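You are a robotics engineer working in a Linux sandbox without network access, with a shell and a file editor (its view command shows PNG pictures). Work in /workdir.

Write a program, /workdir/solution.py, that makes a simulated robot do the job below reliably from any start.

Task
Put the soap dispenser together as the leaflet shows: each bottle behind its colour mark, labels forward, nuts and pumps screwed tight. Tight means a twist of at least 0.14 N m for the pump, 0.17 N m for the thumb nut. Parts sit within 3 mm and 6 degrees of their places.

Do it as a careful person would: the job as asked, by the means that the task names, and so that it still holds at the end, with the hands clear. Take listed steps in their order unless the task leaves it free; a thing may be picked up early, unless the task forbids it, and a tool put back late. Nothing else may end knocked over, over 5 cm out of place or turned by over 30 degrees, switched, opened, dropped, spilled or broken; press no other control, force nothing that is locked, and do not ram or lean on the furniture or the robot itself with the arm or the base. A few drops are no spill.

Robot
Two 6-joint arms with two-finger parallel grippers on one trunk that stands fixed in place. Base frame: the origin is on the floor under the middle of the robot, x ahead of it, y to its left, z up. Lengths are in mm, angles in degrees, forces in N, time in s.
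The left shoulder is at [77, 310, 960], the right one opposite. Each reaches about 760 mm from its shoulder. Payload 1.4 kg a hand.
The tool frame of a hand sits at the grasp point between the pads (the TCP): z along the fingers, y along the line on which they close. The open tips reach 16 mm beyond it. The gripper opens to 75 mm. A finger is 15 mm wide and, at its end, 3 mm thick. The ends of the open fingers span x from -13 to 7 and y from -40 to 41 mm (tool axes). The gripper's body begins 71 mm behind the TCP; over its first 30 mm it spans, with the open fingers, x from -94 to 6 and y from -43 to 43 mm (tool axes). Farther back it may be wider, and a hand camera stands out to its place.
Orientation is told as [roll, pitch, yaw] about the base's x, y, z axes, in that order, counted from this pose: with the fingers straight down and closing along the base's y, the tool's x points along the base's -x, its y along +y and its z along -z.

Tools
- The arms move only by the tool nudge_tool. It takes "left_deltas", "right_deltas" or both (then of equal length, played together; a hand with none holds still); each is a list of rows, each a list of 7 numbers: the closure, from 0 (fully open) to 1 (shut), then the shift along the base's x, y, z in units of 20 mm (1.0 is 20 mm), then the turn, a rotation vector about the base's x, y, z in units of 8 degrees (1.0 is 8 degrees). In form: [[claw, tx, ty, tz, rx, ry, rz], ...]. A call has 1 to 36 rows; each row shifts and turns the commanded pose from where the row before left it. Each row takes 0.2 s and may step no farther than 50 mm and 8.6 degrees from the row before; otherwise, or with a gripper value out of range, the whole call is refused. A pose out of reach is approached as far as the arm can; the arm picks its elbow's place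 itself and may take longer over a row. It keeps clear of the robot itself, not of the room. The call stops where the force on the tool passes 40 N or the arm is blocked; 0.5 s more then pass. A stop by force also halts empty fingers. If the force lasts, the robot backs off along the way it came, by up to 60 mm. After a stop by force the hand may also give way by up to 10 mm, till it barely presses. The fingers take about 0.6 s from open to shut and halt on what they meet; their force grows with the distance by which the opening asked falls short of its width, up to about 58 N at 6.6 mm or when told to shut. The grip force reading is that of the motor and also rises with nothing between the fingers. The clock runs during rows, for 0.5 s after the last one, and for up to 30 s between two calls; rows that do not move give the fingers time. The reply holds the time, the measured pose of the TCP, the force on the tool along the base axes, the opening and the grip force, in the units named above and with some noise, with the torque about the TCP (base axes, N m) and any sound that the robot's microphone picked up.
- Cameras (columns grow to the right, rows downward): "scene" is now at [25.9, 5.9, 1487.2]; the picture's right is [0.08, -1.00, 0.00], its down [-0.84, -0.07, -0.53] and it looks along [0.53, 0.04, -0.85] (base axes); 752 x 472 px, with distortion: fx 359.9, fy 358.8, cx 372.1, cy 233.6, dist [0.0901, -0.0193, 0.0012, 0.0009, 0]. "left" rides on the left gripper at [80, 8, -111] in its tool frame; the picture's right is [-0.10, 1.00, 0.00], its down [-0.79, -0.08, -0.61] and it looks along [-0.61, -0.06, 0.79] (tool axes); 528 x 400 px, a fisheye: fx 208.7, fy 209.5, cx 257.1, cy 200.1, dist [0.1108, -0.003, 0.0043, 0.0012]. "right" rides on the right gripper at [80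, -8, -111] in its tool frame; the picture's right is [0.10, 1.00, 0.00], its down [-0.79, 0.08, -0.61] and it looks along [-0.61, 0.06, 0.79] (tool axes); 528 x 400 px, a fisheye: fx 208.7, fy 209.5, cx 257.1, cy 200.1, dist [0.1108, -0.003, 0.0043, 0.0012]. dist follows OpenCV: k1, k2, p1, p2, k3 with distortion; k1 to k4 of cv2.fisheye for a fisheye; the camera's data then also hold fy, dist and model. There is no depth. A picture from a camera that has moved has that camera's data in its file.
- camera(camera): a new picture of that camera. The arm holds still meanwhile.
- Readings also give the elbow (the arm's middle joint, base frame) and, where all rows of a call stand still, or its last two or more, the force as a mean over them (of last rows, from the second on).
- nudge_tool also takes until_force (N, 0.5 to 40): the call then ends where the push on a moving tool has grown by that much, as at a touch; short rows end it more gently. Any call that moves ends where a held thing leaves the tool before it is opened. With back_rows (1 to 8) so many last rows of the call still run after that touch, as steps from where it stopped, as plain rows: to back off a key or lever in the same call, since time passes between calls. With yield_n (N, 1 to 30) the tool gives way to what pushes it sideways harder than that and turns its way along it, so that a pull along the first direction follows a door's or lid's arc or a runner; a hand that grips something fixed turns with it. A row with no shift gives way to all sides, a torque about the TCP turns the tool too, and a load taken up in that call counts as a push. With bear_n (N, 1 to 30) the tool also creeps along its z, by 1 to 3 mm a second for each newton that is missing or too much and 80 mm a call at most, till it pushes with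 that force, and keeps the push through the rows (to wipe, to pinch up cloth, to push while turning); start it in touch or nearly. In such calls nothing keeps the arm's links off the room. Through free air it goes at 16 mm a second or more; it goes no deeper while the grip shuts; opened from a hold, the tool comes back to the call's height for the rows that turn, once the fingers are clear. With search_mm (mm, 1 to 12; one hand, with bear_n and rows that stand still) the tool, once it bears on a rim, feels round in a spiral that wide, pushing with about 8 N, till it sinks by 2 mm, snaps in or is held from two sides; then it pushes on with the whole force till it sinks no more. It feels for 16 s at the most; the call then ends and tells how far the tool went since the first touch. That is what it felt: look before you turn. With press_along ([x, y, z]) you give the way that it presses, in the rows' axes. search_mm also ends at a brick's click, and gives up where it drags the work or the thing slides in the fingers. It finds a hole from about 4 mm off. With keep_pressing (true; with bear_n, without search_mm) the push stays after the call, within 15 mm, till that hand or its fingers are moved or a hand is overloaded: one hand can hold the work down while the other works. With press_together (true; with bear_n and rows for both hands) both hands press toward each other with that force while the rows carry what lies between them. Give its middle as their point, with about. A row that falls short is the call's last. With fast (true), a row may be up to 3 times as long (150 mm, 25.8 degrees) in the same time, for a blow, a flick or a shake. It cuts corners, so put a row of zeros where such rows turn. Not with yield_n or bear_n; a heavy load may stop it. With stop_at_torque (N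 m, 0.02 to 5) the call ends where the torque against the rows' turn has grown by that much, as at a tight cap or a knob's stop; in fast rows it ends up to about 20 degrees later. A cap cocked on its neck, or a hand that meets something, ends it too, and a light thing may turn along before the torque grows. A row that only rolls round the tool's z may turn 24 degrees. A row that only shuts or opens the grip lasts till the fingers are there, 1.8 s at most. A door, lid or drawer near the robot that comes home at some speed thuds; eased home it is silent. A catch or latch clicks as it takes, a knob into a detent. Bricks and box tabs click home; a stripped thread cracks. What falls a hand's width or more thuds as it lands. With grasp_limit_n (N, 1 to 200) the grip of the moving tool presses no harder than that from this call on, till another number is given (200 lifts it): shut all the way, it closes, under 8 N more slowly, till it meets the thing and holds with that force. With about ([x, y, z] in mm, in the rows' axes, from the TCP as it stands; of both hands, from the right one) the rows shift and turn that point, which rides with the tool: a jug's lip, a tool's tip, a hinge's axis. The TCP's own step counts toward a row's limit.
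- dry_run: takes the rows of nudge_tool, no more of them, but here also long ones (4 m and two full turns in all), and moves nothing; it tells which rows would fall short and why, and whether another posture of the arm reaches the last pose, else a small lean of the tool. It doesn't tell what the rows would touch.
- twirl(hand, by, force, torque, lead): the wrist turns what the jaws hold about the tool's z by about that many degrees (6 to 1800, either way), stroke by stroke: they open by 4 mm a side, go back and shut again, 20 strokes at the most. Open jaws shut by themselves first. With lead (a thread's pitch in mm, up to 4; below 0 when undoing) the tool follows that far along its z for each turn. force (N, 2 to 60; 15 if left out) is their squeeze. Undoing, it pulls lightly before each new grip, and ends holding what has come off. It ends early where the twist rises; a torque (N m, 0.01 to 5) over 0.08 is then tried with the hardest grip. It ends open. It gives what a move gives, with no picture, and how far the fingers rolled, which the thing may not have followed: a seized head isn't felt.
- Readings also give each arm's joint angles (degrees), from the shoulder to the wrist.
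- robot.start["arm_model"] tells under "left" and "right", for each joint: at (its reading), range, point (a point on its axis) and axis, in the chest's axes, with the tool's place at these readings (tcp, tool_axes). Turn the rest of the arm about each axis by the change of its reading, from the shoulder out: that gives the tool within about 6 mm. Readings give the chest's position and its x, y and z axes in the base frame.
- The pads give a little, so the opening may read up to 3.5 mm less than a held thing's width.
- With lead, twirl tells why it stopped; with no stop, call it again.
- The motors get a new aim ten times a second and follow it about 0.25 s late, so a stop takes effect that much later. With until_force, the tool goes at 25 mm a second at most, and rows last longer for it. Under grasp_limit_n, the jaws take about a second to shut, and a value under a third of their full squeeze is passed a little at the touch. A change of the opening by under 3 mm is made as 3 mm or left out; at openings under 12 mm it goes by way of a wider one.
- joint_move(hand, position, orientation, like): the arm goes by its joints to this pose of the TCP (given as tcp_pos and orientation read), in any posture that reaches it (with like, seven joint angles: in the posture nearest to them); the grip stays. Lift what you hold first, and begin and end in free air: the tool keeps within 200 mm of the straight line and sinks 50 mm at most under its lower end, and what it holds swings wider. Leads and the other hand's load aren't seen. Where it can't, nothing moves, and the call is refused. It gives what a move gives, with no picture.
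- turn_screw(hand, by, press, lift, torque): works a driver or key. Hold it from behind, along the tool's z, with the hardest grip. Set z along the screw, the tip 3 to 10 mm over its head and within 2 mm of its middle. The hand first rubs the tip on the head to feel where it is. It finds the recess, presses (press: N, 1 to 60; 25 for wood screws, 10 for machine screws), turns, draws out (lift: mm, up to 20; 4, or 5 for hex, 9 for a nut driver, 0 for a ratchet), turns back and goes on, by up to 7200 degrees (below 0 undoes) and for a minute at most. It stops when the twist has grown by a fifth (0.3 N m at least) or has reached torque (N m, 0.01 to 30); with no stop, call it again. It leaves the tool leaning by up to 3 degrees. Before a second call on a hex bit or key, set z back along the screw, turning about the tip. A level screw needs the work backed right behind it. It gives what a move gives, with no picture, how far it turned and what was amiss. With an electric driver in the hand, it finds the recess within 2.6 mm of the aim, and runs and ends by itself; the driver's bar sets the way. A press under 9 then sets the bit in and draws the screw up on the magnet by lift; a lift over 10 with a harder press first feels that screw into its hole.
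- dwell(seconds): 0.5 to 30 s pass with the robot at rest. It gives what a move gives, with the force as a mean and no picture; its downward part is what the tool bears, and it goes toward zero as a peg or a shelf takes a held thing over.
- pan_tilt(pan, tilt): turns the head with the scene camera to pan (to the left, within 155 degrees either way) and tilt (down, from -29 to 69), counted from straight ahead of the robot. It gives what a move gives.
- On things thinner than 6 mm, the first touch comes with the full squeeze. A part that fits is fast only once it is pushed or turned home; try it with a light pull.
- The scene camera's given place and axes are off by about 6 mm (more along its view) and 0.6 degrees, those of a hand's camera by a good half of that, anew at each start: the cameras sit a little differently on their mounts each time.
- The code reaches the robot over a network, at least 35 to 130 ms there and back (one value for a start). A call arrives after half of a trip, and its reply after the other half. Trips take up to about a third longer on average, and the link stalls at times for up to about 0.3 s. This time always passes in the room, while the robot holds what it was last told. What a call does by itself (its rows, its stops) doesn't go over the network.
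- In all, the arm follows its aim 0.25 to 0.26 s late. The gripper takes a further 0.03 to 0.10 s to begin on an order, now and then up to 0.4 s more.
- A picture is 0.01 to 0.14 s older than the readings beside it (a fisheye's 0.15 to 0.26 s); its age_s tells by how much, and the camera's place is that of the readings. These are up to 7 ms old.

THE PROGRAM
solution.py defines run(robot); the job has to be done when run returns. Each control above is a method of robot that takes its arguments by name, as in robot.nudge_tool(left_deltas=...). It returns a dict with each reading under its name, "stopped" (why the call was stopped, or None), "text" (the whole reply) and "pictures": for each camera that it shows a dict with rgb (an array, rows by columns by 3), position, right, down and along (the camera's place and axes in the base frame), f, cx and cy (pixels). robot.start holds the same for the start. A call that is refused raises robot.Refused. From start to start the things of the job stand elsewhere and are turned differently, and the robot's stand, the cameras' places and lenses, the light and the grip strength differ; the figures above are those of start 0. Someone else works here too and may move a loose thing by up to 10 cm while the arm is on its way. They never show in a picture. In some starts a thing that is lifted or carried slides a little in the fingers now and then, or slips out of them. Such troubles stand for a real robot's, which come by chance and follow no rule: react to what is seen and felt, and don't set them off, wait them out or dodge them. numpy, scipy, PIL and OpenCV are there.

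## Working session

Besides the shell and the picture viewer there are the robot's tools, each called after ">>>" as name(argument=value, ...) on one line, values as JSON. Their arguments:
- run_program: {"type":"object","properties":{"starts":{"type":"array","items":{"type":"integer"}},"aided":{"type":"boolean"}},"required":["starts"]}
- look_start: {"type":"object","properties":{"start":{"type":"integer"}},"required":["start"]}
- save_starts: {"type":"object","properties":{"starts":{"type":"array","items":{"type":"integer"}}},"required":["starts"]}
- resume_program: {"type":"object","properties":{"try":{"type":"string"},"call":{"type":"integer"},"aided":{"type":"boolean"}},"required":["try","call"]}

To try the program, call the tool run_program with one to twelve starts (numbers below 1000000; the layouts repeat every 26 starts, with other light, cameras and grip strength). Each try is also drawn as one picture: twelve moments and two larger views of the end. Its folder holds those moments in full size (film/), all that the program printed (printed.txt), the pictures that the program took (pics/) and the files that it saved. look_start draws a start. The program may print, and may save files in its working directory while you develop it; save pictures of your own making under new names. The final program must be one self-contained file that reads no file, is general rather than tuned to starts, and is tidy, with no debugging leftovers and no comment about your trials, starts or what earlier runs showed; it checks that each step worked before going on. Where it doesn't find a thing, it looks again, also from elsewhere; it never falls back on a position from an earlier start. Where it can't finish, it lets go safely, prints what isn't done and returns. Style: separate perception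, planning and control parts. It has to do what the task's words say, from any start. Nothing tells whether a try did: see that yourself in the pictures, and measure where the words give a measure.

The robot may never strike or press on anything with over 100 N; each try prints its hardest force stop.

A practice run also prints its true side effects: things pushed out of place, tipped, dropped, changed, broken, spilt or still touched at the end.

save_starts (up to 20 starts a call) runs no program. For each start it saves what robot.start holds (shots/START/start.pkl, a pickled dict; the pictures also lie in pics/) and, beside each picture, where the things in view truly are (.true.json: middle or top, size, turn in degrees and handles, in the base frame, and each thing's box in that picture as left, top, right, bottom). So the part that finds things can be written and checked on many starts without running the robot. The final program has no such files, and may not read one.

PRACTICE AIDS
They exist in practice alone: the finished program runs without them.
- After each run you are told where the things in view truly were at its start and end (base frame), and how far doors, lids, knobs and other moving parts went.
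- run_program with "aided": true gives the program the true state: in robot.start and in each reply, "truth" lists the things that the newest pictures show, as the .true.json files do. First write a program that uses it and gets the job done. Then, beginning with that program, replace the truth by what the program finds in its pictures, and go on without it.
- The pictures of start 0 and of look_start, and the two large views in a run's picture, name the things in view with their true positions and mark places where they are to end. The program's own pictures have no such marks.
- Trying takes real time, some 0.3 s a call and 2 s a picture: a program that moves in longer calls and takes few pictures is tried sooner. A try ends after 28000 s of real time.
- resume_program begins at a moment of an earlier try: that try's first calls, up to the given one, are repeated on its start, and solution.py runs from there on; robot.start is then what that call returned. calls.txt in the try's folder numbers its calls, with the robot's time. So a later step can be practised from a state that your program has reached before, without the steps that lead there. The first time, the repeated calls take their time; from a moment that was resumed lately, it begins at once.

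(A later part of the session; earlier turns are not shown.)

View /workdir/tmp/a.png

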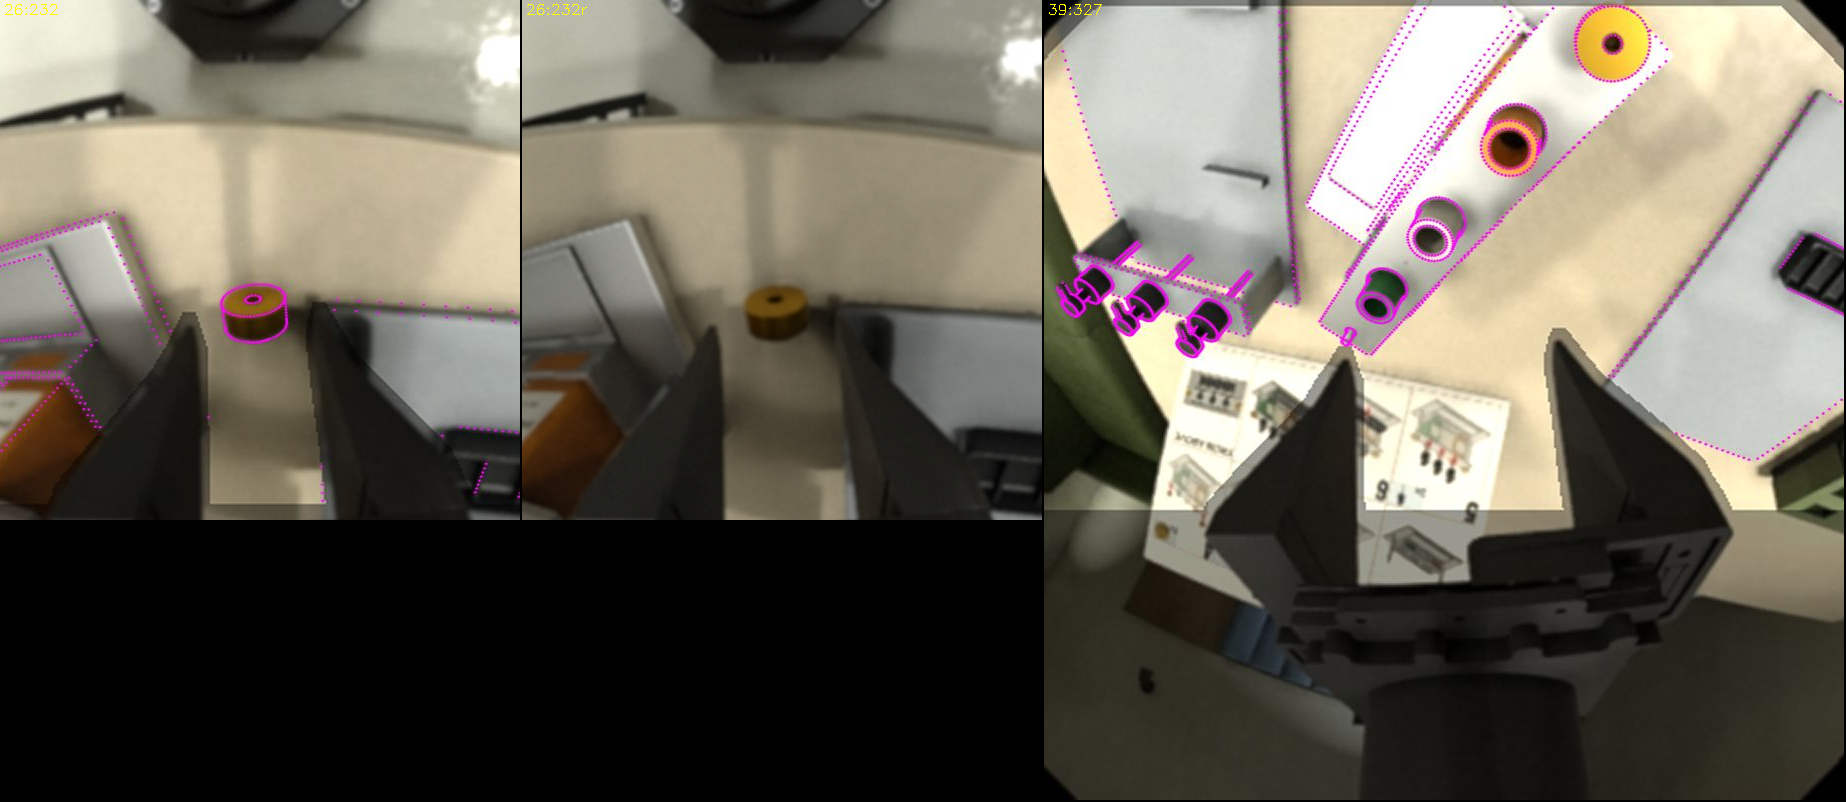

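```bash
cd /workdir && wc -l src/*.py && cat src/m6_plan.py
```

```text
   186 src/m1_geometry.py
   285 src/m2_shapes.py
   182 src/m3_vision.py
   274 src/m4_world.py
   380 src/m5_finder.py
   358 src/m6_plan.py
   147 src/m7_arm.py
   403 src/m8_hands.py
   391 src/m9_job.py
  2606 total
# ==================================================================================================
# Planning: grasps, routes, views and the holder's place
# ==================================================================================================

FINGER_SECTIONS = ((16, -6, 2.5), (6, -14, 4), (-4, -22, 5.5), (-14, -31, 7), (-21, -38, 10), (-28, -46, 13),
                   (-36, -57, 16), (-44, -70, 20), (-52, -94, 22), (-64, -94, 25))    # z, least x and thickness
CAMERA_CORNERS = ((88, -103), (103, -117), (90, -132), (75, -118))                    # x and z
CRUISE = 910.0            # at this height an empty hand passes over any part, wherever that has got to
FULL_OPENING = 75.0
STEEPEST = 66.0           # the most that a hand leans

# How a kind of part is handled. A grip is a point and a yaw in the part's frame, and a lean to the
# side. The pads bear so far beyond the TCP. The hand lines up so far above the grip, lifts the part
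# by so much, and opens so wide to take it and to let it go. With a slant, it comes and goes from behind.
Kind = namedtuple("Kind", "grips tilts pad width force above lift opening slant", defaults=[0])
KINDS = {
    "holder": Kind([((0, ROW - 27, 30), yaw, 0) for yaw in (0, 180)]
                   + [((x, ROW, 30), yaw, 0) for x in (-PITCH / 2, PITCH / 2) for yaw in (90, 270)],
                   range(0, 31, 10), 8, 5.0, 200, 20, 22, 23),
    "bottle": Kind([((0, 0, 105), yaw, 0) for yaw in range(0, 360, 15)], range(0, 41, 8), 6, 21.6, 30, 28, 35, 40),
    "plate": Kind([((0, 0, 2), yaw, 0) for yaw in (0, 180)], range(0, 41, 5), 11, 42.0, 40, 16, 40, 55),
    "nut": Kind([((0, 0, 11.5), yaw, 0) for yaw in range(0, 360, 30)], range(0, 41, 10), 9, 24.0, 40, 18, 40, 42),
    "pump": Kind([((0, 0, 13), yaw, 0) for yaw in (90, 270, 75, 105, 255, 285)], range(10, 46, 5),
                 10, 29.6, 35, 25, 72, 46),
    "pan": Kind([((0, 0, 12.5), yaw, side) for side in (0, -16, 16) for yaw in (0, 180)], range(-10, 31, 10),
                12, 40.0, 25, 22, 40, 48)}


def all_round(heights, step):
    return [((0, 0, z), yaw, 0) for z in heights for yaw in range(0, 360, step)]


def either_way(least, most):
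    return [sense * tilt for tilt in range(least, most + 1, 10) for sense in (-1, 1)]


# More ways to take a part, for when it has fallen or stands awkwardly.
RESCUES = {
    "bottle": [Kind(all_round((35, 70), 90), either_way(20, 140), 6, 2 * BOTTLE_HALF, 25, 42, 45, 70),
               KINDS["bottle"]._replace(grips=all_round((106,), 15), tilts=either_way(0, 90), lift=45)],
    "plate": [KINDS["plate"]._replace(grips=[((x, 0, 2), yaw, 0) for x in range(-72, 73, 24) for yaw in (0, 180)],
                                      tilts=either_way(0, 60), pad=14),
              Kind([((x, 0, 2), yaw, 0) for x in (-PITCH / 2, PITCH / 2) for yaw in (90, 270)],      # through two holes
                   either_way(0, 40), 14, 35.0, 40, 16, 40, 48)],
    "nut": [KINDS["nut"]._replace(grips=all_round((10,), 30), tilts=either_way(0, 180), above=22),
            KINDS["nut"]._replace(grips=all_round((11.5,), 10), tilts=(44, 48, 52), pad=13, opening=36, slant=1)],
    "pump": [KINDS["pump"]._replace(grips=all_round((12,), 15), tilts=either_way(20, 110), above=30, opening=58)],
    "pan": [KINDS["pan"]._replace(grips=[((x, 0, 10), yaw, 0) for x in (0, -30, 30) for yaw in (0, 180)],
                                  tilts=either_way(0, 60), opening=56)]}
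PAN_RUB = KINDS["pan"]._replace(pad=16, opening=14)

# A screwed part's pitch, its height in the holder when tight, and how much higher its thread starts. It is turned
# by a grip so far up, in steps no larger than the chunk near the end. For the way back the open hand rises by so much.
Thread = namedtuple("Thread", "pitch seat start grip pad tilts chunk rise")
THREADS = {"nut": Thread(1.0, POST_TOP + PLATE[2], 5.5, 11.5, 9, (0, 10, 20), 18, 0),
           "pump": Thread(3.3, 109.7, 6.8, 15, 12, (10, 15, 20), 13, 38)}

Way = namedtuple("Way", "seat poses cost")    # where a part is to end, and the poses that lead there
# A take's grasp is the tool's pose in the part's frame; the pads turn the part square as they shut.
Take = namedtuple("Take", "rating hand kind grasp square")
Plan = namedtuple("Plan", Take._fields + ("way",))
Strokes = namedtuple("Strokes", "hand tilt first last")


def kind_of(name):
    return KINDS[family(name)]


def hand_points(opening):
    """Points on the fingers, the gripper's body, the camera's rod and the camera, in the tool frame."""
    fingers = [(x, side * (opening / 2 + out), z) for z, least, thick in FINGER_SECTIONS for side in (-1, 1)
               for x in np.linspace(least, 8, 2 + (8 - least) // 14)
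               for out in (0, np.interp(x, (least, -6), (min(thick, 3 - z / 6), thick)) if least < -6 else thick)]
    return np.vstack([fingers, grid(np.linspace(-94, 6, 9), np.linspace(-45, 45, 7), [-71, -86, -101, -140]),
                      grid([0, 15, 30, 45, 60], [-10, 10], [-114]),
                      [(x, y, z) for x, z in CAMERA_CORNERS for y in (-20, 0, 20)]])


def comfort(world, hand, tools, points, solids, margin=1.0):
    """How well an arm can take these tool poses: 0 at best, minus infinity if out of reach or blocked.

    The hand has to keep this margin, except for the fingertips, which may graze what lies under them.
    """
    steepest = np.arccos(min(1.0, *(-tool[2, 2] for tool in tools))) / DEGREE
    if steepest > STEEPEST:
        return -np.inf
    room = 15.0
    for tool in tools:
        room = min(room, joint_room(world.motor_joints(hand, tool)))
        if room < 2:
            return -np.inf
    at_tips = points[:, 2] > -20
    body, tips = (clearance(np.vstack([carry(tool, some) for tool in tools]) + (0, 0, graze), solids)
                  for some, graze in ((points[~at_tips], 0), (points[at_tips], 4)))
    if body < margin or tips < -2.5:
        return -np.inf
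    return room - 15 + min(body - 15, 0) + 2 * min(tips - 3, 0) - 0.5 * max(steepest - 45, 0)


def grasp_pose(point, yaw, tilt, pad):
    """The tool pose that has its pads, so far beyond the TCP, on this point.

    The fingers close along y turned by the yaw. They tilt about that line, so the pads stay upright.
    """
    return upright(*point, yaw) @ turned(y=-tilt) @ DOWN @ moved(z=-pad)


def way_up(tool, kind):
    """The direction in which open fingers leave a part without sweeping across it."""
    up = AXES[2] - tool[2, 1] * tool[:3, 1] - kind.slant * tool[:3, 2]
    return up / (length(up) + 1e-9)


def work_area(world):
    """A function that tells how far points lie outside the holder, the boards and the table between them."""
    corners = [carry(world.pose(name), grid([-1, 1], [-1, 1], [0]) * (BASE if name == "holder" else BOARD))[:, :2]
               for name in world.shapes if name not in PARTS]
    hull = cv2.convexHull(np.vstack(corners).astype(np.float32))[:, 0]
    sides = np.roll(hull, -1, 0) - hull
    outward = sides[:, ::-1] * (1, -1) / length(sides)[:, None]
    return lambda points: (points[..., :2] @ outward.T - (hull * outward).sum(1)).max(-1)


def overhang(beyond, tool, points):
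    """The cost of a hand reaching low over the edge of the work area, where unknown things stand."""
    points = carry(tool, points)
    return 0.15 * max(0, beyond(points[points[:, 2] < tool[2, 3] + 60]).max())


def takes(world, name, kinds, margin=1.0, failed=()):
    """The grasps by which a hand can get at a part, the best first. Tool poses that have failed count for less."""
    pose, solids, beyond, found = world.pose(name), world.solids(), work_area(world), []
    for kind in kinds:
        points = hand_points(kind.opening)
        for (point, yaw, side), tilt, hand in itertools.product(kind.grips, kind.tilts, SIDE):
            square = grasp_pose(point, yaw, tilt, kind.pad)
            grasp = about(point, turned(x=side)) @ square
            tool = pose @ grasp
            height = max(kind.lift, kind.above + 15)
            tools = [moved(*way_up(tool, kind) * height * share) @ tool for share in (1, 0.5, 0)]
            rating = comfort(world, hand, tools, points, solids, margin)
            if rating > -np.inf:
                rating -= 0.15 * lean(pose @ square) + 55 * abs(tool[2, 1]) + overhang(beyond, tool, points)
                rating -= 0.3 * abs(point[0]) * (name in PARTS)
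                rating -= sum(10 for other in failed if length(carry(other, points) - carry(tool, points)).mean() < 30)
                found.append(Take(rating, hand, kind, grasp, square))
    return sorted(found, key=lambda take: -take.rating)


def choose_grasp(world, name, ways, kinds, margin, failed):
    """The take and the way that suit both the place where a part is and where it is to go, or None."""
    others, beyond, best, plan = world.solids(name), work_area(world), -np.inf, None
    ways = [way for way in ways if name == "holder" or clearance(carry(way.poses[0], world.shapes[name].points), others) > 6]
    for take in takes(world, name, kinds, margin, failed):
        points = hand_points(take.kind.opening)
        for way in ways:
            if take.rating - way.cost > best + 1:
                tools = [pose @ take.square for pose in way.poses]
                total = take.rating - way.cost + comfort(world, take.hand, tools, points, others)
                if total > best and total - overhang(beyond, tools[-1], points) > best:
                    best, plan = total - overhang(beyond, tools[-1], points), Plan(*take, way)
    return plan


def resting_ways(world, name):
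    """Ways down to free places: upright or, as a stopgap, lying with its top to the side or toward the robot."""
    shape, here, beyond = world.shapes[name], world.pose(name)[:3, 3], work_area(world)
    others, free = world.solids(name), []
    hand = min(SIDE, key=lambda hand: length(here - shoulder(hand)))

    def effort(spot):
        room = clearance(spot + grid([-40, 0, 40], [-40, 0, 40], [78]), others)
        return (0.02 * length(spot - here) + 0.03 * abs(length(spot[:2] - shoulder(hand)[:2]) - 330)
                + 0.3 * max(0, GOOD_CLEARANCE - room))

    places = grid(np.arange(200, 560, 20), np.arange(-400, 640, 20), [TABLE])
    for spot in sorted(places[beyond(places) < -25], key=effort):
        if len(free) < 10 and all(length(spot - other) > 45 for other in free):
            around = spot + grid([-22, 22], [-22, 22], [0])
            levels = {ground(world, point) for point in around}
            if len(levels) == 1 and clearance(around + (0, 0, max(levels) - TABLE + 12), others) > 11:
                free.append(spot)
    stances = [(turned(z=yaw), 0.0) for yaw in range(0, 360, 20) if family(name) != "pump"]
    if family(name) in ("bottle", "nut", "pump"):
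        stances += [(turned(z=yaw) @ turned(y=-90) @ turned(z=spin), 60 + abs(abs(yaw) - 45) / 3)
                    for yaw in range(-120, 121, 20) for spin in range(0, 360, 90)]
    ways, efforts = [], [(spot, effort(spot)) for spot in free]
    for (spot, fare), (stance, cost) in itertools.product(efforts, stances):
        pose = upright(*spot[:2], 0, bearing(hand, spot)) @ stance @ moved(*-shape.middle)
        pose = moved(z=ground(world, spot) - carry(pose, shape.points)[:, 2].min()) @ pose
        if clearance(carry(moved(z=12) @ pose, shape.points), others) > 11:
            ways.append(Way(pose, [moved(z=45) @ pose, pose], cost + fare))
    return sorted(ways, key=lambda way: way.cost)


def choose_strokes(world, name):
    """The hand, tilt and range of yaws that give the longest strokes round a screwed part."""
    thread, others = THREADS[family(name)], world.solids(name)
    middle, points = world.pose(name)[:3, 3], hand_points(kind_of(name).opening)
    heights = (middle[2] + thread.grip + max(thread.rise, 20), TABLE + thread.seat + thread.grip)
    best, strokes = 0.0, None
    for hand in SIDE:
        for tilt in thread.tilts:
            run = []
            for yaw in bearing(hand, middle) + np.arange(-130, 131, 5):
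                tools = [grasp_pose((*middle[:2], z), yaw, tilt, thread.pad) for z in heights]
                run = run + [yaw] if comfort(world, hand, tools, points, others) > -22 else []
                if run and run[-1] - run[0] - 1.5 * tilt > best:
                    best, strokes = run[-1] - run[0] - 1.5 * tilt, Strokes(hand, tilt, run[-1], run[0])
    if strokes is None:
        raise Trouble(f"no hand can turn the {name}")
    return strokes


def to_polar(hand, pose):
    """A tool pose as radius, bearing and height about the shoulder, and yaw against that bearing, pitch and roll."""
    (roll, pitch, yaw), way = orientation(pose), bearing(hand, pose[:3, 3])
    return np.array([length(pose[:2, 3] - shoulder(hand)[:2]), way, pose[2, 3], wrap(yaw - way), pitch, roll])


def from_polar(hand, polar):
    radius, way, z, yaw, pitch, roll = polar
    return (upright(*shoulder(hand)[:2], z, way) @ upright(radius, 0, 0, yaw)
            @ turned(y=pitch) @ turned(x=roll) @ DOWN)


def polar_line(a, b, step):
    span = max(length(np.r_[b[0] - a[0], (b[1] - a[1]) * 7, b[2] - a[2]]), 4 * abs(b[3:] - a[3:]).max())
    return [a + (b - a) * share for share in eased(1 + int(span / step))]


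def parking_pose(hand):
    return from_polar(hand, (290, 62 * SIDE[hand], 985, 0, -12, 0))


def plan_route(world, hand, goal):
    """Tool poses, one for each row, that lead up from where the hand is, across, and down to the goal."""
    held, points = world.held(hand), hand_points(world.openings[hand])
    if held:
        points = np.vstack([points, carry(world.pose(held, hand), world.shapes[held].points)])
    solids = world.solids(held)
    ends = [to_polar(hand, world.pose(hand)), to_polar(hand, goal)]
    needed = min(1.5, joint_room(world.joints[hand]) - 1)

    def reachable(polar):
        return joint_room(world.motor_joints(hand, from_polar(hand, polar))) > needed

    def raised(polar, z):
        while polar[2] + 1 < z and reachable(polar + min(10, z - polar[2]) * np.eye(6)[2]):
            polar = polar + min(10, z - polar[2]) * np.eye(6)[2]
        return polar

    def rate(stops):
        line = stops[:1] + [polar for a, b in zip(stops, stops[1:]) for polar in polar_line(a, b, 14)]
        if not all(map(reachable, line[1:-1])):
            return -np.inf
        return clearance(np.vstack([carry(from_polar(hand, polar), points) for polar in line]), solids)

    lowest = max(ends[0][2], ends[1][2])
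    levels = [(z, raised(ends[0], z), raised(ends[1], z)) for z in lowest + np.arange(0, max(20, 1030 - lowest), 20)]
    enough = min(GOOD_CLEARANCE, *(rate([end]) for end in levels[-1][1:])) - 2
    if length(goal[:2, 3] - world.pose(hand)[:2, 3]) > 50:
        levels.sort(key=lambda level: max(0, CRUISE - level[0]))

    def choices():
        for _, a, b in levels:
            yield [a, b]
        chance = np.random.default_rng(0)
        for _ in range(600):
            z, a, b = levels[chance.integers(len(levels))]
            middle = a + (b - a) * chance.uniform(0, 1, 6)
            middle += chance.uniform((-110, -15, 0, 0, -15, -15), (30, 15, 0, 0, 15, 15))
            middle[2] = z
            yield [a, middle, b]

    best, stops = -np.inf, None
    for count, choice in enumerate(choices()):
        rating = rate(choice)
        if rating > best + 1:
            best, stops = rating, choice
        if best > max(enough - count / 25, min(3, enough)):
            break
    if best < min(3, enough):
        raise Trouble(f"there is no clear way for the {hand} arm")
    stops = [ends[0], *stops, ends[1]]
    return [from_polar(hand, polar) for a, b in zip(stops, stops[1:]) if abs(a - b).max() > 0.01
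            for polar in polar_line(a, b, 22)]


def viewing_pose(hand, point, tilt, spin):
    """A tool pose at this point, with the fingers tilted away from the shoulder and spun about their length."""
    return upright(*point, bearing(hand, point)) @ turned(y=-tilt) @ turned(z=spin) @ DOWN


def choose_view(watch, hand, place, worth):
    """The tool pose near a place whose view is worth most. It stays on the near side of the farthest part."""
    world = watch.world
    farthest = max(pose[0, 3] for _, pose in world.solids())
    points = grid(place[0] + np.arange(-160, 81, 60), place[1] + np.arange(-140, 141, 70), [880, 940])
    tools = [viewing_pose(hand, point, tilt, spin) for point in points[points[:, 0] < farthest]
             for tilt in (0, 20) for spin in (0, -50, 50, -100, 100)]
    tools = [tool for tool in tools if joint_room(joints_at(hand, tool)) > 10]
    worths = np.array([worth(watch.imagine(hand, tool)) for tool in tools])
    for i in np.argsort(-worths, kind="stable"):
        if worths[i] > 0 and clearance(carry(tools[i], hand_points(FULL_OPENING)), world.solids()) > 22:
            return tools[i]
    return None


def spots(places, points):
    """Where points of the holder would lie for each of many places (x, y, yaw)."""
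    cos, sin = np.cos(places[:, 2:] * DEGREE), np.sin(places[:, 2:] * DEGREE)
    x, y = np.transpose(points)
    return np.stack([places[:, :1] + cos * x - sin * y, places[:, 1:2] + sin * x + cos * y], -1)


def reach_margin(places):
    """By how much each place of the holder is within reach of both arms.

    The left arm has to turn upright over the necks and studs. The right arm has to reach them with
    its hand tilted, and it holds the plate best where that points at its shoulder.
    """
    row = spots(places, grid([-POST, -PITCH, 0, PITCH, POST], [ROW]))
    rays = row - shoulder("right")[:2]
    left, right = length(row - shoulder("left")[:2]), length(rays)
    askew = abs(wrap(np.arctan2(rays[:, 2, 1], rays[:, 2, 0]) / DEGREE - places[:, 2], 180))
    return np.min([560 - right[:, 1:4].max(1), 590 - right.max(1), 595 - askew - right[:, 2],
                   450 - left[:, 1:4].max(1), 490 - left.max(1), left.min(1) - 220], 0)


def choose_holder_place(world):
    """The nearest pose of the holder that both arms reach well, on the free table between the boards."""
    pose = world.pose("holder")
    here = np.array([*pose[:2, 3], heading(pose)])
    rim = np.vstack([grid(np.linspace(-1, 1, 9), [-1, 1]), grid([-1, 1], [-0.5, 0, 0.5])]) * BASE[:2]
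    others = [name for name in world.shapes if name != "holder" and world.parent(name) is None]

    def gaps(places):
        points = np.pad(spots(places, rim).reshape(-1, 2), ((0, 0), (0, 1)))
        each = [world.shapes[name].gap(carry(inverse(world.pose(name)), points) * (1, 1, 0) + (0, 0, 4))
                for name in others]
        return np.min(each, 0).reshape(len(places), -1).min(1)

    places = here + grid(np.arange(-200, 101, 10), np.arange(-140, 141, 10), np.arange(-90, 91, 6))
    effort = length(places[:, :2] - here[:2]) + 2 * abs(places[:, 2] - here[2])
    ratings = np.minimum(reach_margin(places), 15) - 0.03 * effort
    ratings[work_area(world)(spots(places, rim)).max(1) > 15] = -np.inf
    tight = min(8, gaps(here[None])[0] - 2)
    for some in np.array_split(places[np.argsort(-ratings)[:np.isfinite(ratings).sum()]], 200):
        free = gaps(some) > 12
        for share in (0.2, 0.4, 0.6, 0.8):
            free &= gaps(here + (some - here) * share) > tight
        if free.any():
            x, y, yaw = some[free.argmax()]
            return upright(x, y, TABLE, yaw)
    return pose
```

```bash
cd /workdir && cat src/m8_hands.py
```

```text
# ==================================================================================================
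# Control: handling parts under the hand cameras
# ==================================================================================================

PADS = np.array([[0, -15, 8], [0, 15, 8]])        # points of the tool by which it is lined up
SWAY = (0.5, 0.2, 0.5, 0.5, 1.0, 0.5)             # how far a held part may settle in the grip unseen
SEATED = (1.0, 1.0, 1.5, 1.5, 1.5, 1.5)           # how far a part that was let go may be off
TIGHT = 0.25              # N m over the twist of free running: well above what either part needs

# A part goes in from a hover, where it is lined up so closely (mm). Each step then lowers it to a
# depth, and it has to get below a height to count as having gone in. All are counted from its seat.
Feed = namedtuple("Feed", "hover within steps")

# A collar's way onto a neck: how far it is ahead of its seat, how high over it, and how much it is tipped.
NECK_TOP = BASE[2] + BOTTLE_TOP - THREADS["pump"].seat
HOOK_STOPS = ((-3.8, NECK_TOP + 5, 9), (-3.8, NECK_TOP - 6, 9), (5, NECK_TOP - 7, 9), (2, NECK_TOP - 10, 0), (0, -2, 0))


def circling(pose, middle, radius):
    """Poses that go twice round a small circle about a pose while they rock about the vertical."""
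    angles = np.linspace(0, 4 * np.pi, 19)[1:]
    radii = radius * np.sqrt(abs(np.sin(angles / 4)))
    return [moved(r * np.cos(a), r * np.sin(a)) @ about(middle, turned(z=0.6 * r * np.sin(1.5 * a))) @ pose
            for a, r in zip(angles, radii)]


def steps_to(start, end):
    """Angles from just after the start to the end, close enough for one row each."""
    return np.linspace(start, end, 2 + int(abs(end - start) / 7.5))[1:]


class Hands:
    """Both arms: travelling, lining up, taking, feeding in and letting go."""

    def __init__(self, robot, world, watch):
        self.world, self.watch = world, watch
        self.arms = {hand: Arm(robot, world, hand) for hand in SIDE}
        self.parked = set()
        self.kinds = {name: kind_of(name) for name in ("holder", *PARTS)}     # how each part was last gripped
        self.sources = {}         # the parent and the pose from which each part was taken
        self.failed = []          # tool poses at which a grip did not work out

    # ---- getting about

    def park(self, *hands):
        for hand in hands:
            if hand not in self.parked:
                self.arms[hand].move(plan_route(self.world, hand, parking_pose(hand)))
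                self.parked.add(hand)

    def travel(self, hand, pose):
        self.park(*(other for other in SIDE if other != hand))
        route = plan_route(self.world, hand, pose)
        self.parked.discard(hand)
        self.arms[hand].move(route)

    def miss(self, name, goal, points):
        errors = carry(self.world.pose(name), points) - carry(goal, points)
        return max(length(errors[:, :2]).max(), abs(errors[:, 2]).max() / 2)

    def close_in(self, hand, name, goal, points, within):
        """Bring the tool, or the part in it, to a goal by the arm's readings."""
        for tries in range(5):
            if self.miss(name, goal, points) < within * (0.8 + 0.1 * tries):
                return
            self.arms[hand].settle(goal @ self.world.pose(hand, name))
            if tries and self.miss(name, goal, points) > 7:
                raise Trouble(f"something holds the {hand} hand back")

    def line_up(self, hand, name, goal, points, within, *expected):
        """The same under the hand's camera. The goal is a function, as the pictures make it better known."""
        for looks in range(6):
            self.close_in(hand, name, goal(), points, within * (1 + 0.12 * looks))
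            self.watch.see(hand, *expected)
            if self.miss(name, goal(), points) < within * (1 + 0.15 * looks):
                return
        raise Trouble(f"the {hand} hand could not be lined up")

    # ---- taking and letting go

    def grips(self, hand, name):
        width = self.kinds[name].width
        return max(0.4 * width, width - 5.5) < self.arms[hand].opening < width + 3

    def shut_on(self, hand, name, force):
        self.arms[hand].shut(force)
        if not self.grips(hand, name):
            raise Trouble(f"the fingers did not close on the {name}")

    def approach(self, name, take):
        """Line a hand up over a part. Returns a function that gives the tool's pose at a height over the grasp."""
        world, kind, hand = self.world, take.kind, take.hand

        def over(height):
            tool = world.pose(name) @ take.grasp
            return moved(*way_up(tool, kind) * height) @ tool

        self.arms[hand].open(kind.opening)
        self.travel(hand, over(kind.above + 15))
        world.loosen(name, spread_on_plane(1.5, 1.5))
        self.watch.see(hand, name)
        self.line_up(hand, hand, lambda: over(kind.above), PADS, 1.8, name)
        return over

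    def grip(self, name, plan):
        arm, self.kinds[name] = self.arms[plan.hand], plan.kind
        try:
            over = self.approach(name, plan)
            arm.slide(over(plan.kind.above), over(0))
            if arm.pose[2, 3] > over(0)[2, 3] + 7:
                raise Trouble(f"a finger met something on its way down to the {name}")
            self.shut_on(plan.hand, name, plan.kind.force)
        except Trouble:
            self.failed.append(self.world.pose(name) @ plan.grasp)
            self.watch.suspects.add(name)
            raise

    def take(self, name, plan):
        """Grip a part and lift it. The pads square it up; along them it stays as it was met."""
        world, hand, arm = self.world, plan.hand, self.arms[plan.hand]
        self.grip(name, plan)
        self.sources[name] = world.parent(name), world.pose(name, world.parent(name))
        along = (inverse(plan.grasp) @ world.pose(hand, name))[:3, 3] * (1, 0, 1)
        world.put(name, inverse(plan.square @ moved(*along)), (1.5, 1, 1.5, 2, 2, 2), hand)
        self.lift(hand, name)
        self.check_load(hand, name)

    def lift(self, hand, name):
        """Raise a held part, at first only a little. One that does not come off the holder is left on it."""
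        world, arm = self.world, self.arms[hand]
        arm.relax()
        start, up = arm.pose[2, 3], AXES[2] - self.kinds[name].slant * arm.pose[:3, 2]
        arm.withdraw(up / up[2] * 24)
        if arm.pose[2, 3] < start + 4 and self.grips(hand, name) and is_over_holder(world, world.pose(name)):
            self.let_go(hand, name, "holder", world.pose(name, "holder"), (2, 2, 3, 2, 2, 5))
            raise Trouble(f"the {name} sticks")
        arm.withdraw(up / up[2] * (start + self.kinds[name].lift - arm.pose[2, 3]))

    def check_load(self, hand, name, *expected):
        if not self.grips(hand, name):
            raise Trouble(f"the {name} slipped out")
        self.world.loosen(name, SWAY)
        self.watch.see(hand, name, *expected)

    def bring(self, hand, name, pose):
        """Carry a part to a pose near the holder, and look there."""
        self.travel(hand, pose @ self.world.pose(hand, name))
        self.world.loosen("holder", spread_on_plane(0.7, 0.3))
        self.check_load(hand, name, "holder")

    def shift(self, hand, name, start, end, step=4.0):
        grip = self.world.pose(hand, name)
        self.arms[hand].slide(start @ grip, end @ grip, step, free=False)

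    def let_go(self, hand, name, parent, pose, spread=SEATED):
        """Open the fingers, believe the part to have this pose on its parent, and draw back."""
        arm, kind = self.arms[hand], self.kinds[name]
        arm.relax()
        arm.open(kind.opening)
        self.world.put(name, pose, spread, parent)
        arm.withdraw(way_up(arm.pose, kind) * (kind.above + 17))

    def put_down(self, hand, name, parent, pose):
        """Carry a part to where it rests with this pose on a parent, and leave it there."""
        world, height = self.world, self.kinds[name].lift

        def over(height):
            return moved(z=height) @ world.pose(parent) @ pose

        self.travel(hand, over(height) @ world.pose(hand, name))
        self.line_up(hand, name, lambda: over(height), world.shapes[name].points, 3)
        self.shift(hand, name, over(height), over(-2))
        self.let_go(hand, name, parent, pose, (3, 3, 1, 2, 2, 3))

    def rub(self, name, take):
        """Press on a part with the fingertips and circle, so that it finds its recess."""
        arm, over = self.arms[take.hand], self.approach(name, take)
        arm.slide(over(take.kind.above), over(-8), free=False)
        arm.move(circling(over(-8), over(0)[:3, 3], 9), free=False)
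        arm.withdraw(way_up(arm.pose, take.kind) * (take.kind.above + 25))
        self.world.loosen(name, (2, 2, 2, 4, 1.5, 1))

    def drag(self, plan):
        """Slide the holder by one of its walls, taking some of its weight off the table."""
        world, arm, kind = self.world, self.arms[plan.hand], KINDS["holder"]
        self.grip("holder", plan)
        grip, goal = world.pose(plan.hand, "holder"), plan.way.seat
        sent, aim = moved(z=kind.lift) @ world.pose("holder"), moved(z=kind.lift) @ goal
        arm.slide(arm.pose, sent @ grip, free=False)
        try:
            for _ in range(3):
                arm.slide(sent @ grip, aim @ grip, 6, free=False)
                now, sent = arm.pose @ inverse(grip), aim
                shift, turn = np.clip(goal[:2, 3] - now[:2, 3], -12, 12), np.clip(wrap(heading(goal) - heading(now)), -5, 5)
                if length(shift) < 5 and abs(turn) < 3:
                    break
                aim = moved(*shift) @ aim @ turned(z=turn)
            arm.slide(sent @ grip, upright(*now[:2, 3], TABLE - 2, heading(now)) @ grip, free=False)
        finally:
            now = arm.pose @ inverse(grip)
            world.put("holder", upright(*now[:2, 3], TABLE, heading(now)), spread_on_plane(4, 3))
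        self.let_go(plan.hand, "holder", None, world.pose("holder"), spread_on_plane(4, 3))
        self.watch.see(plan.hand, "holder")

    # ---- feeding parts in

    def feed(self, hand, name, seat, points, feed):
        """Lower a held part into its seat (a function, as the seat's pose keeps being learnt)."""
        def over(height):
            return moved(z=height) @ seat()

        def goes_in(depth, entered):
            for radius in (0, 1.2, 2.4, 3.6):
                if radius:
                    tool = over(depth - 5 * radius) @ self.world.pose(hand, name)
                    self.arms[hand].move(circling(tool, seat()[:3, 3], radius), free=False)
                self.check_load(hand, name, "holder")
                if (carry(self.world.pose(name), points) - carry(seat(), points))[:, 2].max() < entered:
                    return True
            return False

        for _ in range(4):
            self.line_up(hand, name, lambda: over(feed.hover), points, feed.within, name, "holder")
            height = feed.hover
            for depth, entered in feed.steps:
                self.shift(hand, name, over(height), over(depth))
                height = depth
                if not goes_in(depth, entered):
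                    break
            else:
                return
            self.shift(hand, name, over(height), over(feed.hover))
        raise Trouble(f"the {name} would not go in")

    def hook_on(self, hand, name, seat):
        """Put a pump's collar over a neck. It comes down tipped, so its low side catches on the neck and centres it."""
        axis = self.world.pose(hand)[:3, 1]

        def stop(ahead, height, tip):
            tipped = about(seat()[:3, 3], turned(*-tip * axis)) @ seat()
            return moved(*ahead * np.cross(axis, AXES[2])) @ moved(z=height) @ tipped

        for _ in range(5):
            self.line_up(hand, name, lambda: stop(*HOOK_STOPS[0]), np.zeros((1, 3)), 1.4, name, "holder")
            for a, b in zip(HOOK_STOPS, HOOK_STOPS[1:]):
                self.shift(hand, name, stop(*a), stop(*b), 3)
            self.check_load(hand, name, "holder")
            if self.world.pose(name)[2, 3] < stop(0, NECK_TOP - 5.5, 0)[2, 3]:
                return
            self.shift(hand, name, stop(*HOOK_STOPS[-1]), stop(0, NECK_TOP + 8, 0))
        raise Trouble(f"the {name} would not go over the neck")

    def leave_on_thread(self, hand, name, seat, depth, angle):
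        """Turn a part that is pressed on its thread by this angle, and let go."""
        world, grip = self.world, self.world.pose(hand, name)
        if angle:
            self.arms[hand].move([moved(z=depth) @ seat @ turned(z=-turn) @ grip for turn in steps_to(0, angle)], False)
        pose = inverse(world.pose("holder")) @ moved(z=THREADS[family(name)].start) @ seat
        self.let_go(hand, name, "holder", upright(*pose[:3, 3], heading(world.pose(name, "holder"))), (1, 1, 1.5, 1, 1, 5))

    # ---- getting out of trouble

    def put_back(self, hand, name):
        """Return a held part to where it was taken from."""
        if self.world.pose(name)[2, 3] < self.world.pose("holder")[2, 3] + 125 + self.kinds[name].lift:
            self.lift(hand, name)
        self.put_down(hand, name, *self.sources[name])

    def set_down(self, hand, name):
        """Lower a held part until it touches something, and let go."""
        arm = self.arms[hand]
        goal = arm.pose
        while arm.pose[2, 3] - goal[2, 3] < 9 and goal[2, 3] > TABLE:
            goal = moved(z=-8) @ goal
            arm.move([goal], free=False)
        self.let_go(hand, name, None, self.world.pose(name))
        self.watch.suspects.add(name)

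    def clear(self):
        """Whatever the hands were doing, leave them empty and parked."""
        world = self.world
        for hand, arm in self.arms.items():
            name = world.held(hand)
            for release in (self.put_back, self.set_down):
                if name and world.held(hand) and self.grips(hand, name):
                    with contextlib.suppress(Trouble):
                        release(hand, name)
            if world.held(hand):
                self.watch.lose(name)
            if arm.closure == 1:
                arm.relax()
                arm.open(arm.opening + 16)
            if hand not in self.parked:
                arm.withdraw((0, 0, 50))
        self.park(*SIDE)


class Screwing:
    """Turns a nut or a pump that stands on its thread, stroke by stroke."""

    def __init__(self, hands, name):
        self.hands, self.world, self.name = hands, hands.world, name
        self.kind, self.thread = kind_of(name), THREADS[family(name)]
        self.hand, self.tilt, self.first, self.last = choose_strokes(self.world, name)
        self.arm, self.hover = hands.arms[self.hand], max(self.thread.rise, self.kind.above)
        self.yaw = None           # of the hand, once it is at the part
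        self.free_twists = [0.08]

    @property
    def height(self):
        """How far the part still is over its seat."""
        return self.world.pose(self.name, "holder")[2, 3] - self.thread.seat

    def _around(self, yaw, rise=0.0):
        point = self.world.pose(self.name)[:3, 3] + (0, 0, self.thread.grip + rise)
        return grasp_pose(point, yaw, self.tilt, self.thread.pad)

    def _grip_yaw(self, end, sense):
        """The yaw nearest to one end of the strokes at which a nozzle lies in the gap between the fingers."""
        if self.world.shapes[self.name].period == 1:
            return end
        off = wrap(sense * (heading(self.world.pose(self.name)) + 90 - end) - 75, 180) + 75
        return end + sense * max(0.0, off - 15)

    def _grip(self, yaw, force):
        hands, arm, rise = self.hands, self.arm, self.thread.rise
        if self.yaw is None:
            rise = self.hover
            arm.open(self.kind.opening)
            hands.travel(self.hand, self._around(yaw, rise + 5))
            hands.watch.see(self.hand, self.name)
        else:
            if rise:
                arm.slide(self._around(self.yaw), self._around(self.yaw, rise), 8)
            arm.move([self._around(turn, rise) for turn in steps_to(self.yaw, yaw)])
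        if rise:
            hands.line_up(self.hand, self.hand, lambda: self._around(yaw, rise), PADS, 2.2)
            arm.slide(self._around(yaw, rise), self._around(yaw), 6)
        hands.close_in(self.hand, self.hand, self._around(yaw), PADS, 4)
        hands.shut_on(self.hand, self.name, force)
        self.yaw = yaw

    def _release(self):
        self.arm.relax()
        self.arm.open(self.kind.opening)
        self.hands.watch.see(self.hand)

    def _believe_turned(self, angle, sunk, spread):
        pose = moved(z=-sunk) @ self.world.pose(self.name, "holder") @ turned(z=angle)
        self.world.put(self.name, pose, spread, "holder")

    def point(self, goal):
        """Raise a part that has not been turned yet off its thread, and set it back with this yaw in the holder."""
        for _ in range(3):
            turn = wrap(goal - heading(self.world.pose(self.name, "holder")))
            if abs(turn) < 3:
                return
            self._grip(self._grip_yaw(self.last, 1) if turn > 0 else self._grip_yaw(self.first, -1), self.kind.force)
            start, end = self.yaw, np.clip(self.yaw + turn, self.last, self.first)
            self.arm.relax()
            self.arm.move([*(self._around(start, z) for z in (2, 4, 6, 7, 7)),
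                           *(self._around(yaw, 7) for yaw in steps_to(start, end)),
                           *(self._around(end, z) for z in (7, 5, 3, 1, -1, -3))], free=False)
            self.yaw = end
            self._believe_turned(end - start, 0, (0.5, 0.5, 0.5, 0.5, 0.5, 5))
            self._release()

    def tighten(self):
        """Screw the part down until it resists with the twist that counts as tight."""
        force = 32.0
        for _ in range(int(16 / self.thread.pitch) + 6):
            self._grip(self._grip_yaw(self.first, -1), force)
            twists = self._stroke()
            self._release()
            if self.height < 1.2 and (twists > TIGHT).sum() > 1:
                self.arm.withdraw((0, 0, self.hover + 8))
                return
            if (twists > TIGHT / 2).sum() > 1:
                if force > 50:
                    break
                force += 10
        raise Trouble(f"the {self.name} did not come tight")

    def _stroke(self):
        """Turn clockwise, in small chunks near the seat. Returns the twists met."""
        arm, thread, start = self.arm, self.thread, self.yaw
        descent = thread.pitch / 360
        free_run = (self.height - 0.7 - 0.4 * thread.pitch) / descent
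        followed, twists = 0.0, np.zeros(0)
        while self.yaw > self.last + 2 and (twists > TIGHT).sum() < 2:
            left = free_run - (start - self.yaw)
            free = left > 2 * thread.chunk
            end = max(self.last, self.yaw - (min(90.0, left) if free else thread.chunk / (1 + 0.7 * (twists > TIGHT).any())))
            arm.move([self._around(turn, (turn - start) * descent - 1) for turn in steps_to(self.yaw, end)], free=False)
            twists = np.append(twists, arm.twist - np.median(self.free_twists))
            if free and twists[-1] < TIGHT:
                self.free_twists.append(arm.twist)
            followed += (self.yaw - end) * (twists[-1] < TIGHT)
            self.yaw = end
        self._believe_turned(-followed, followed * descent, (0.5, 0.5, 0.3 * thread.pitch, 0.3, 0.3, 6))
        return twists
```

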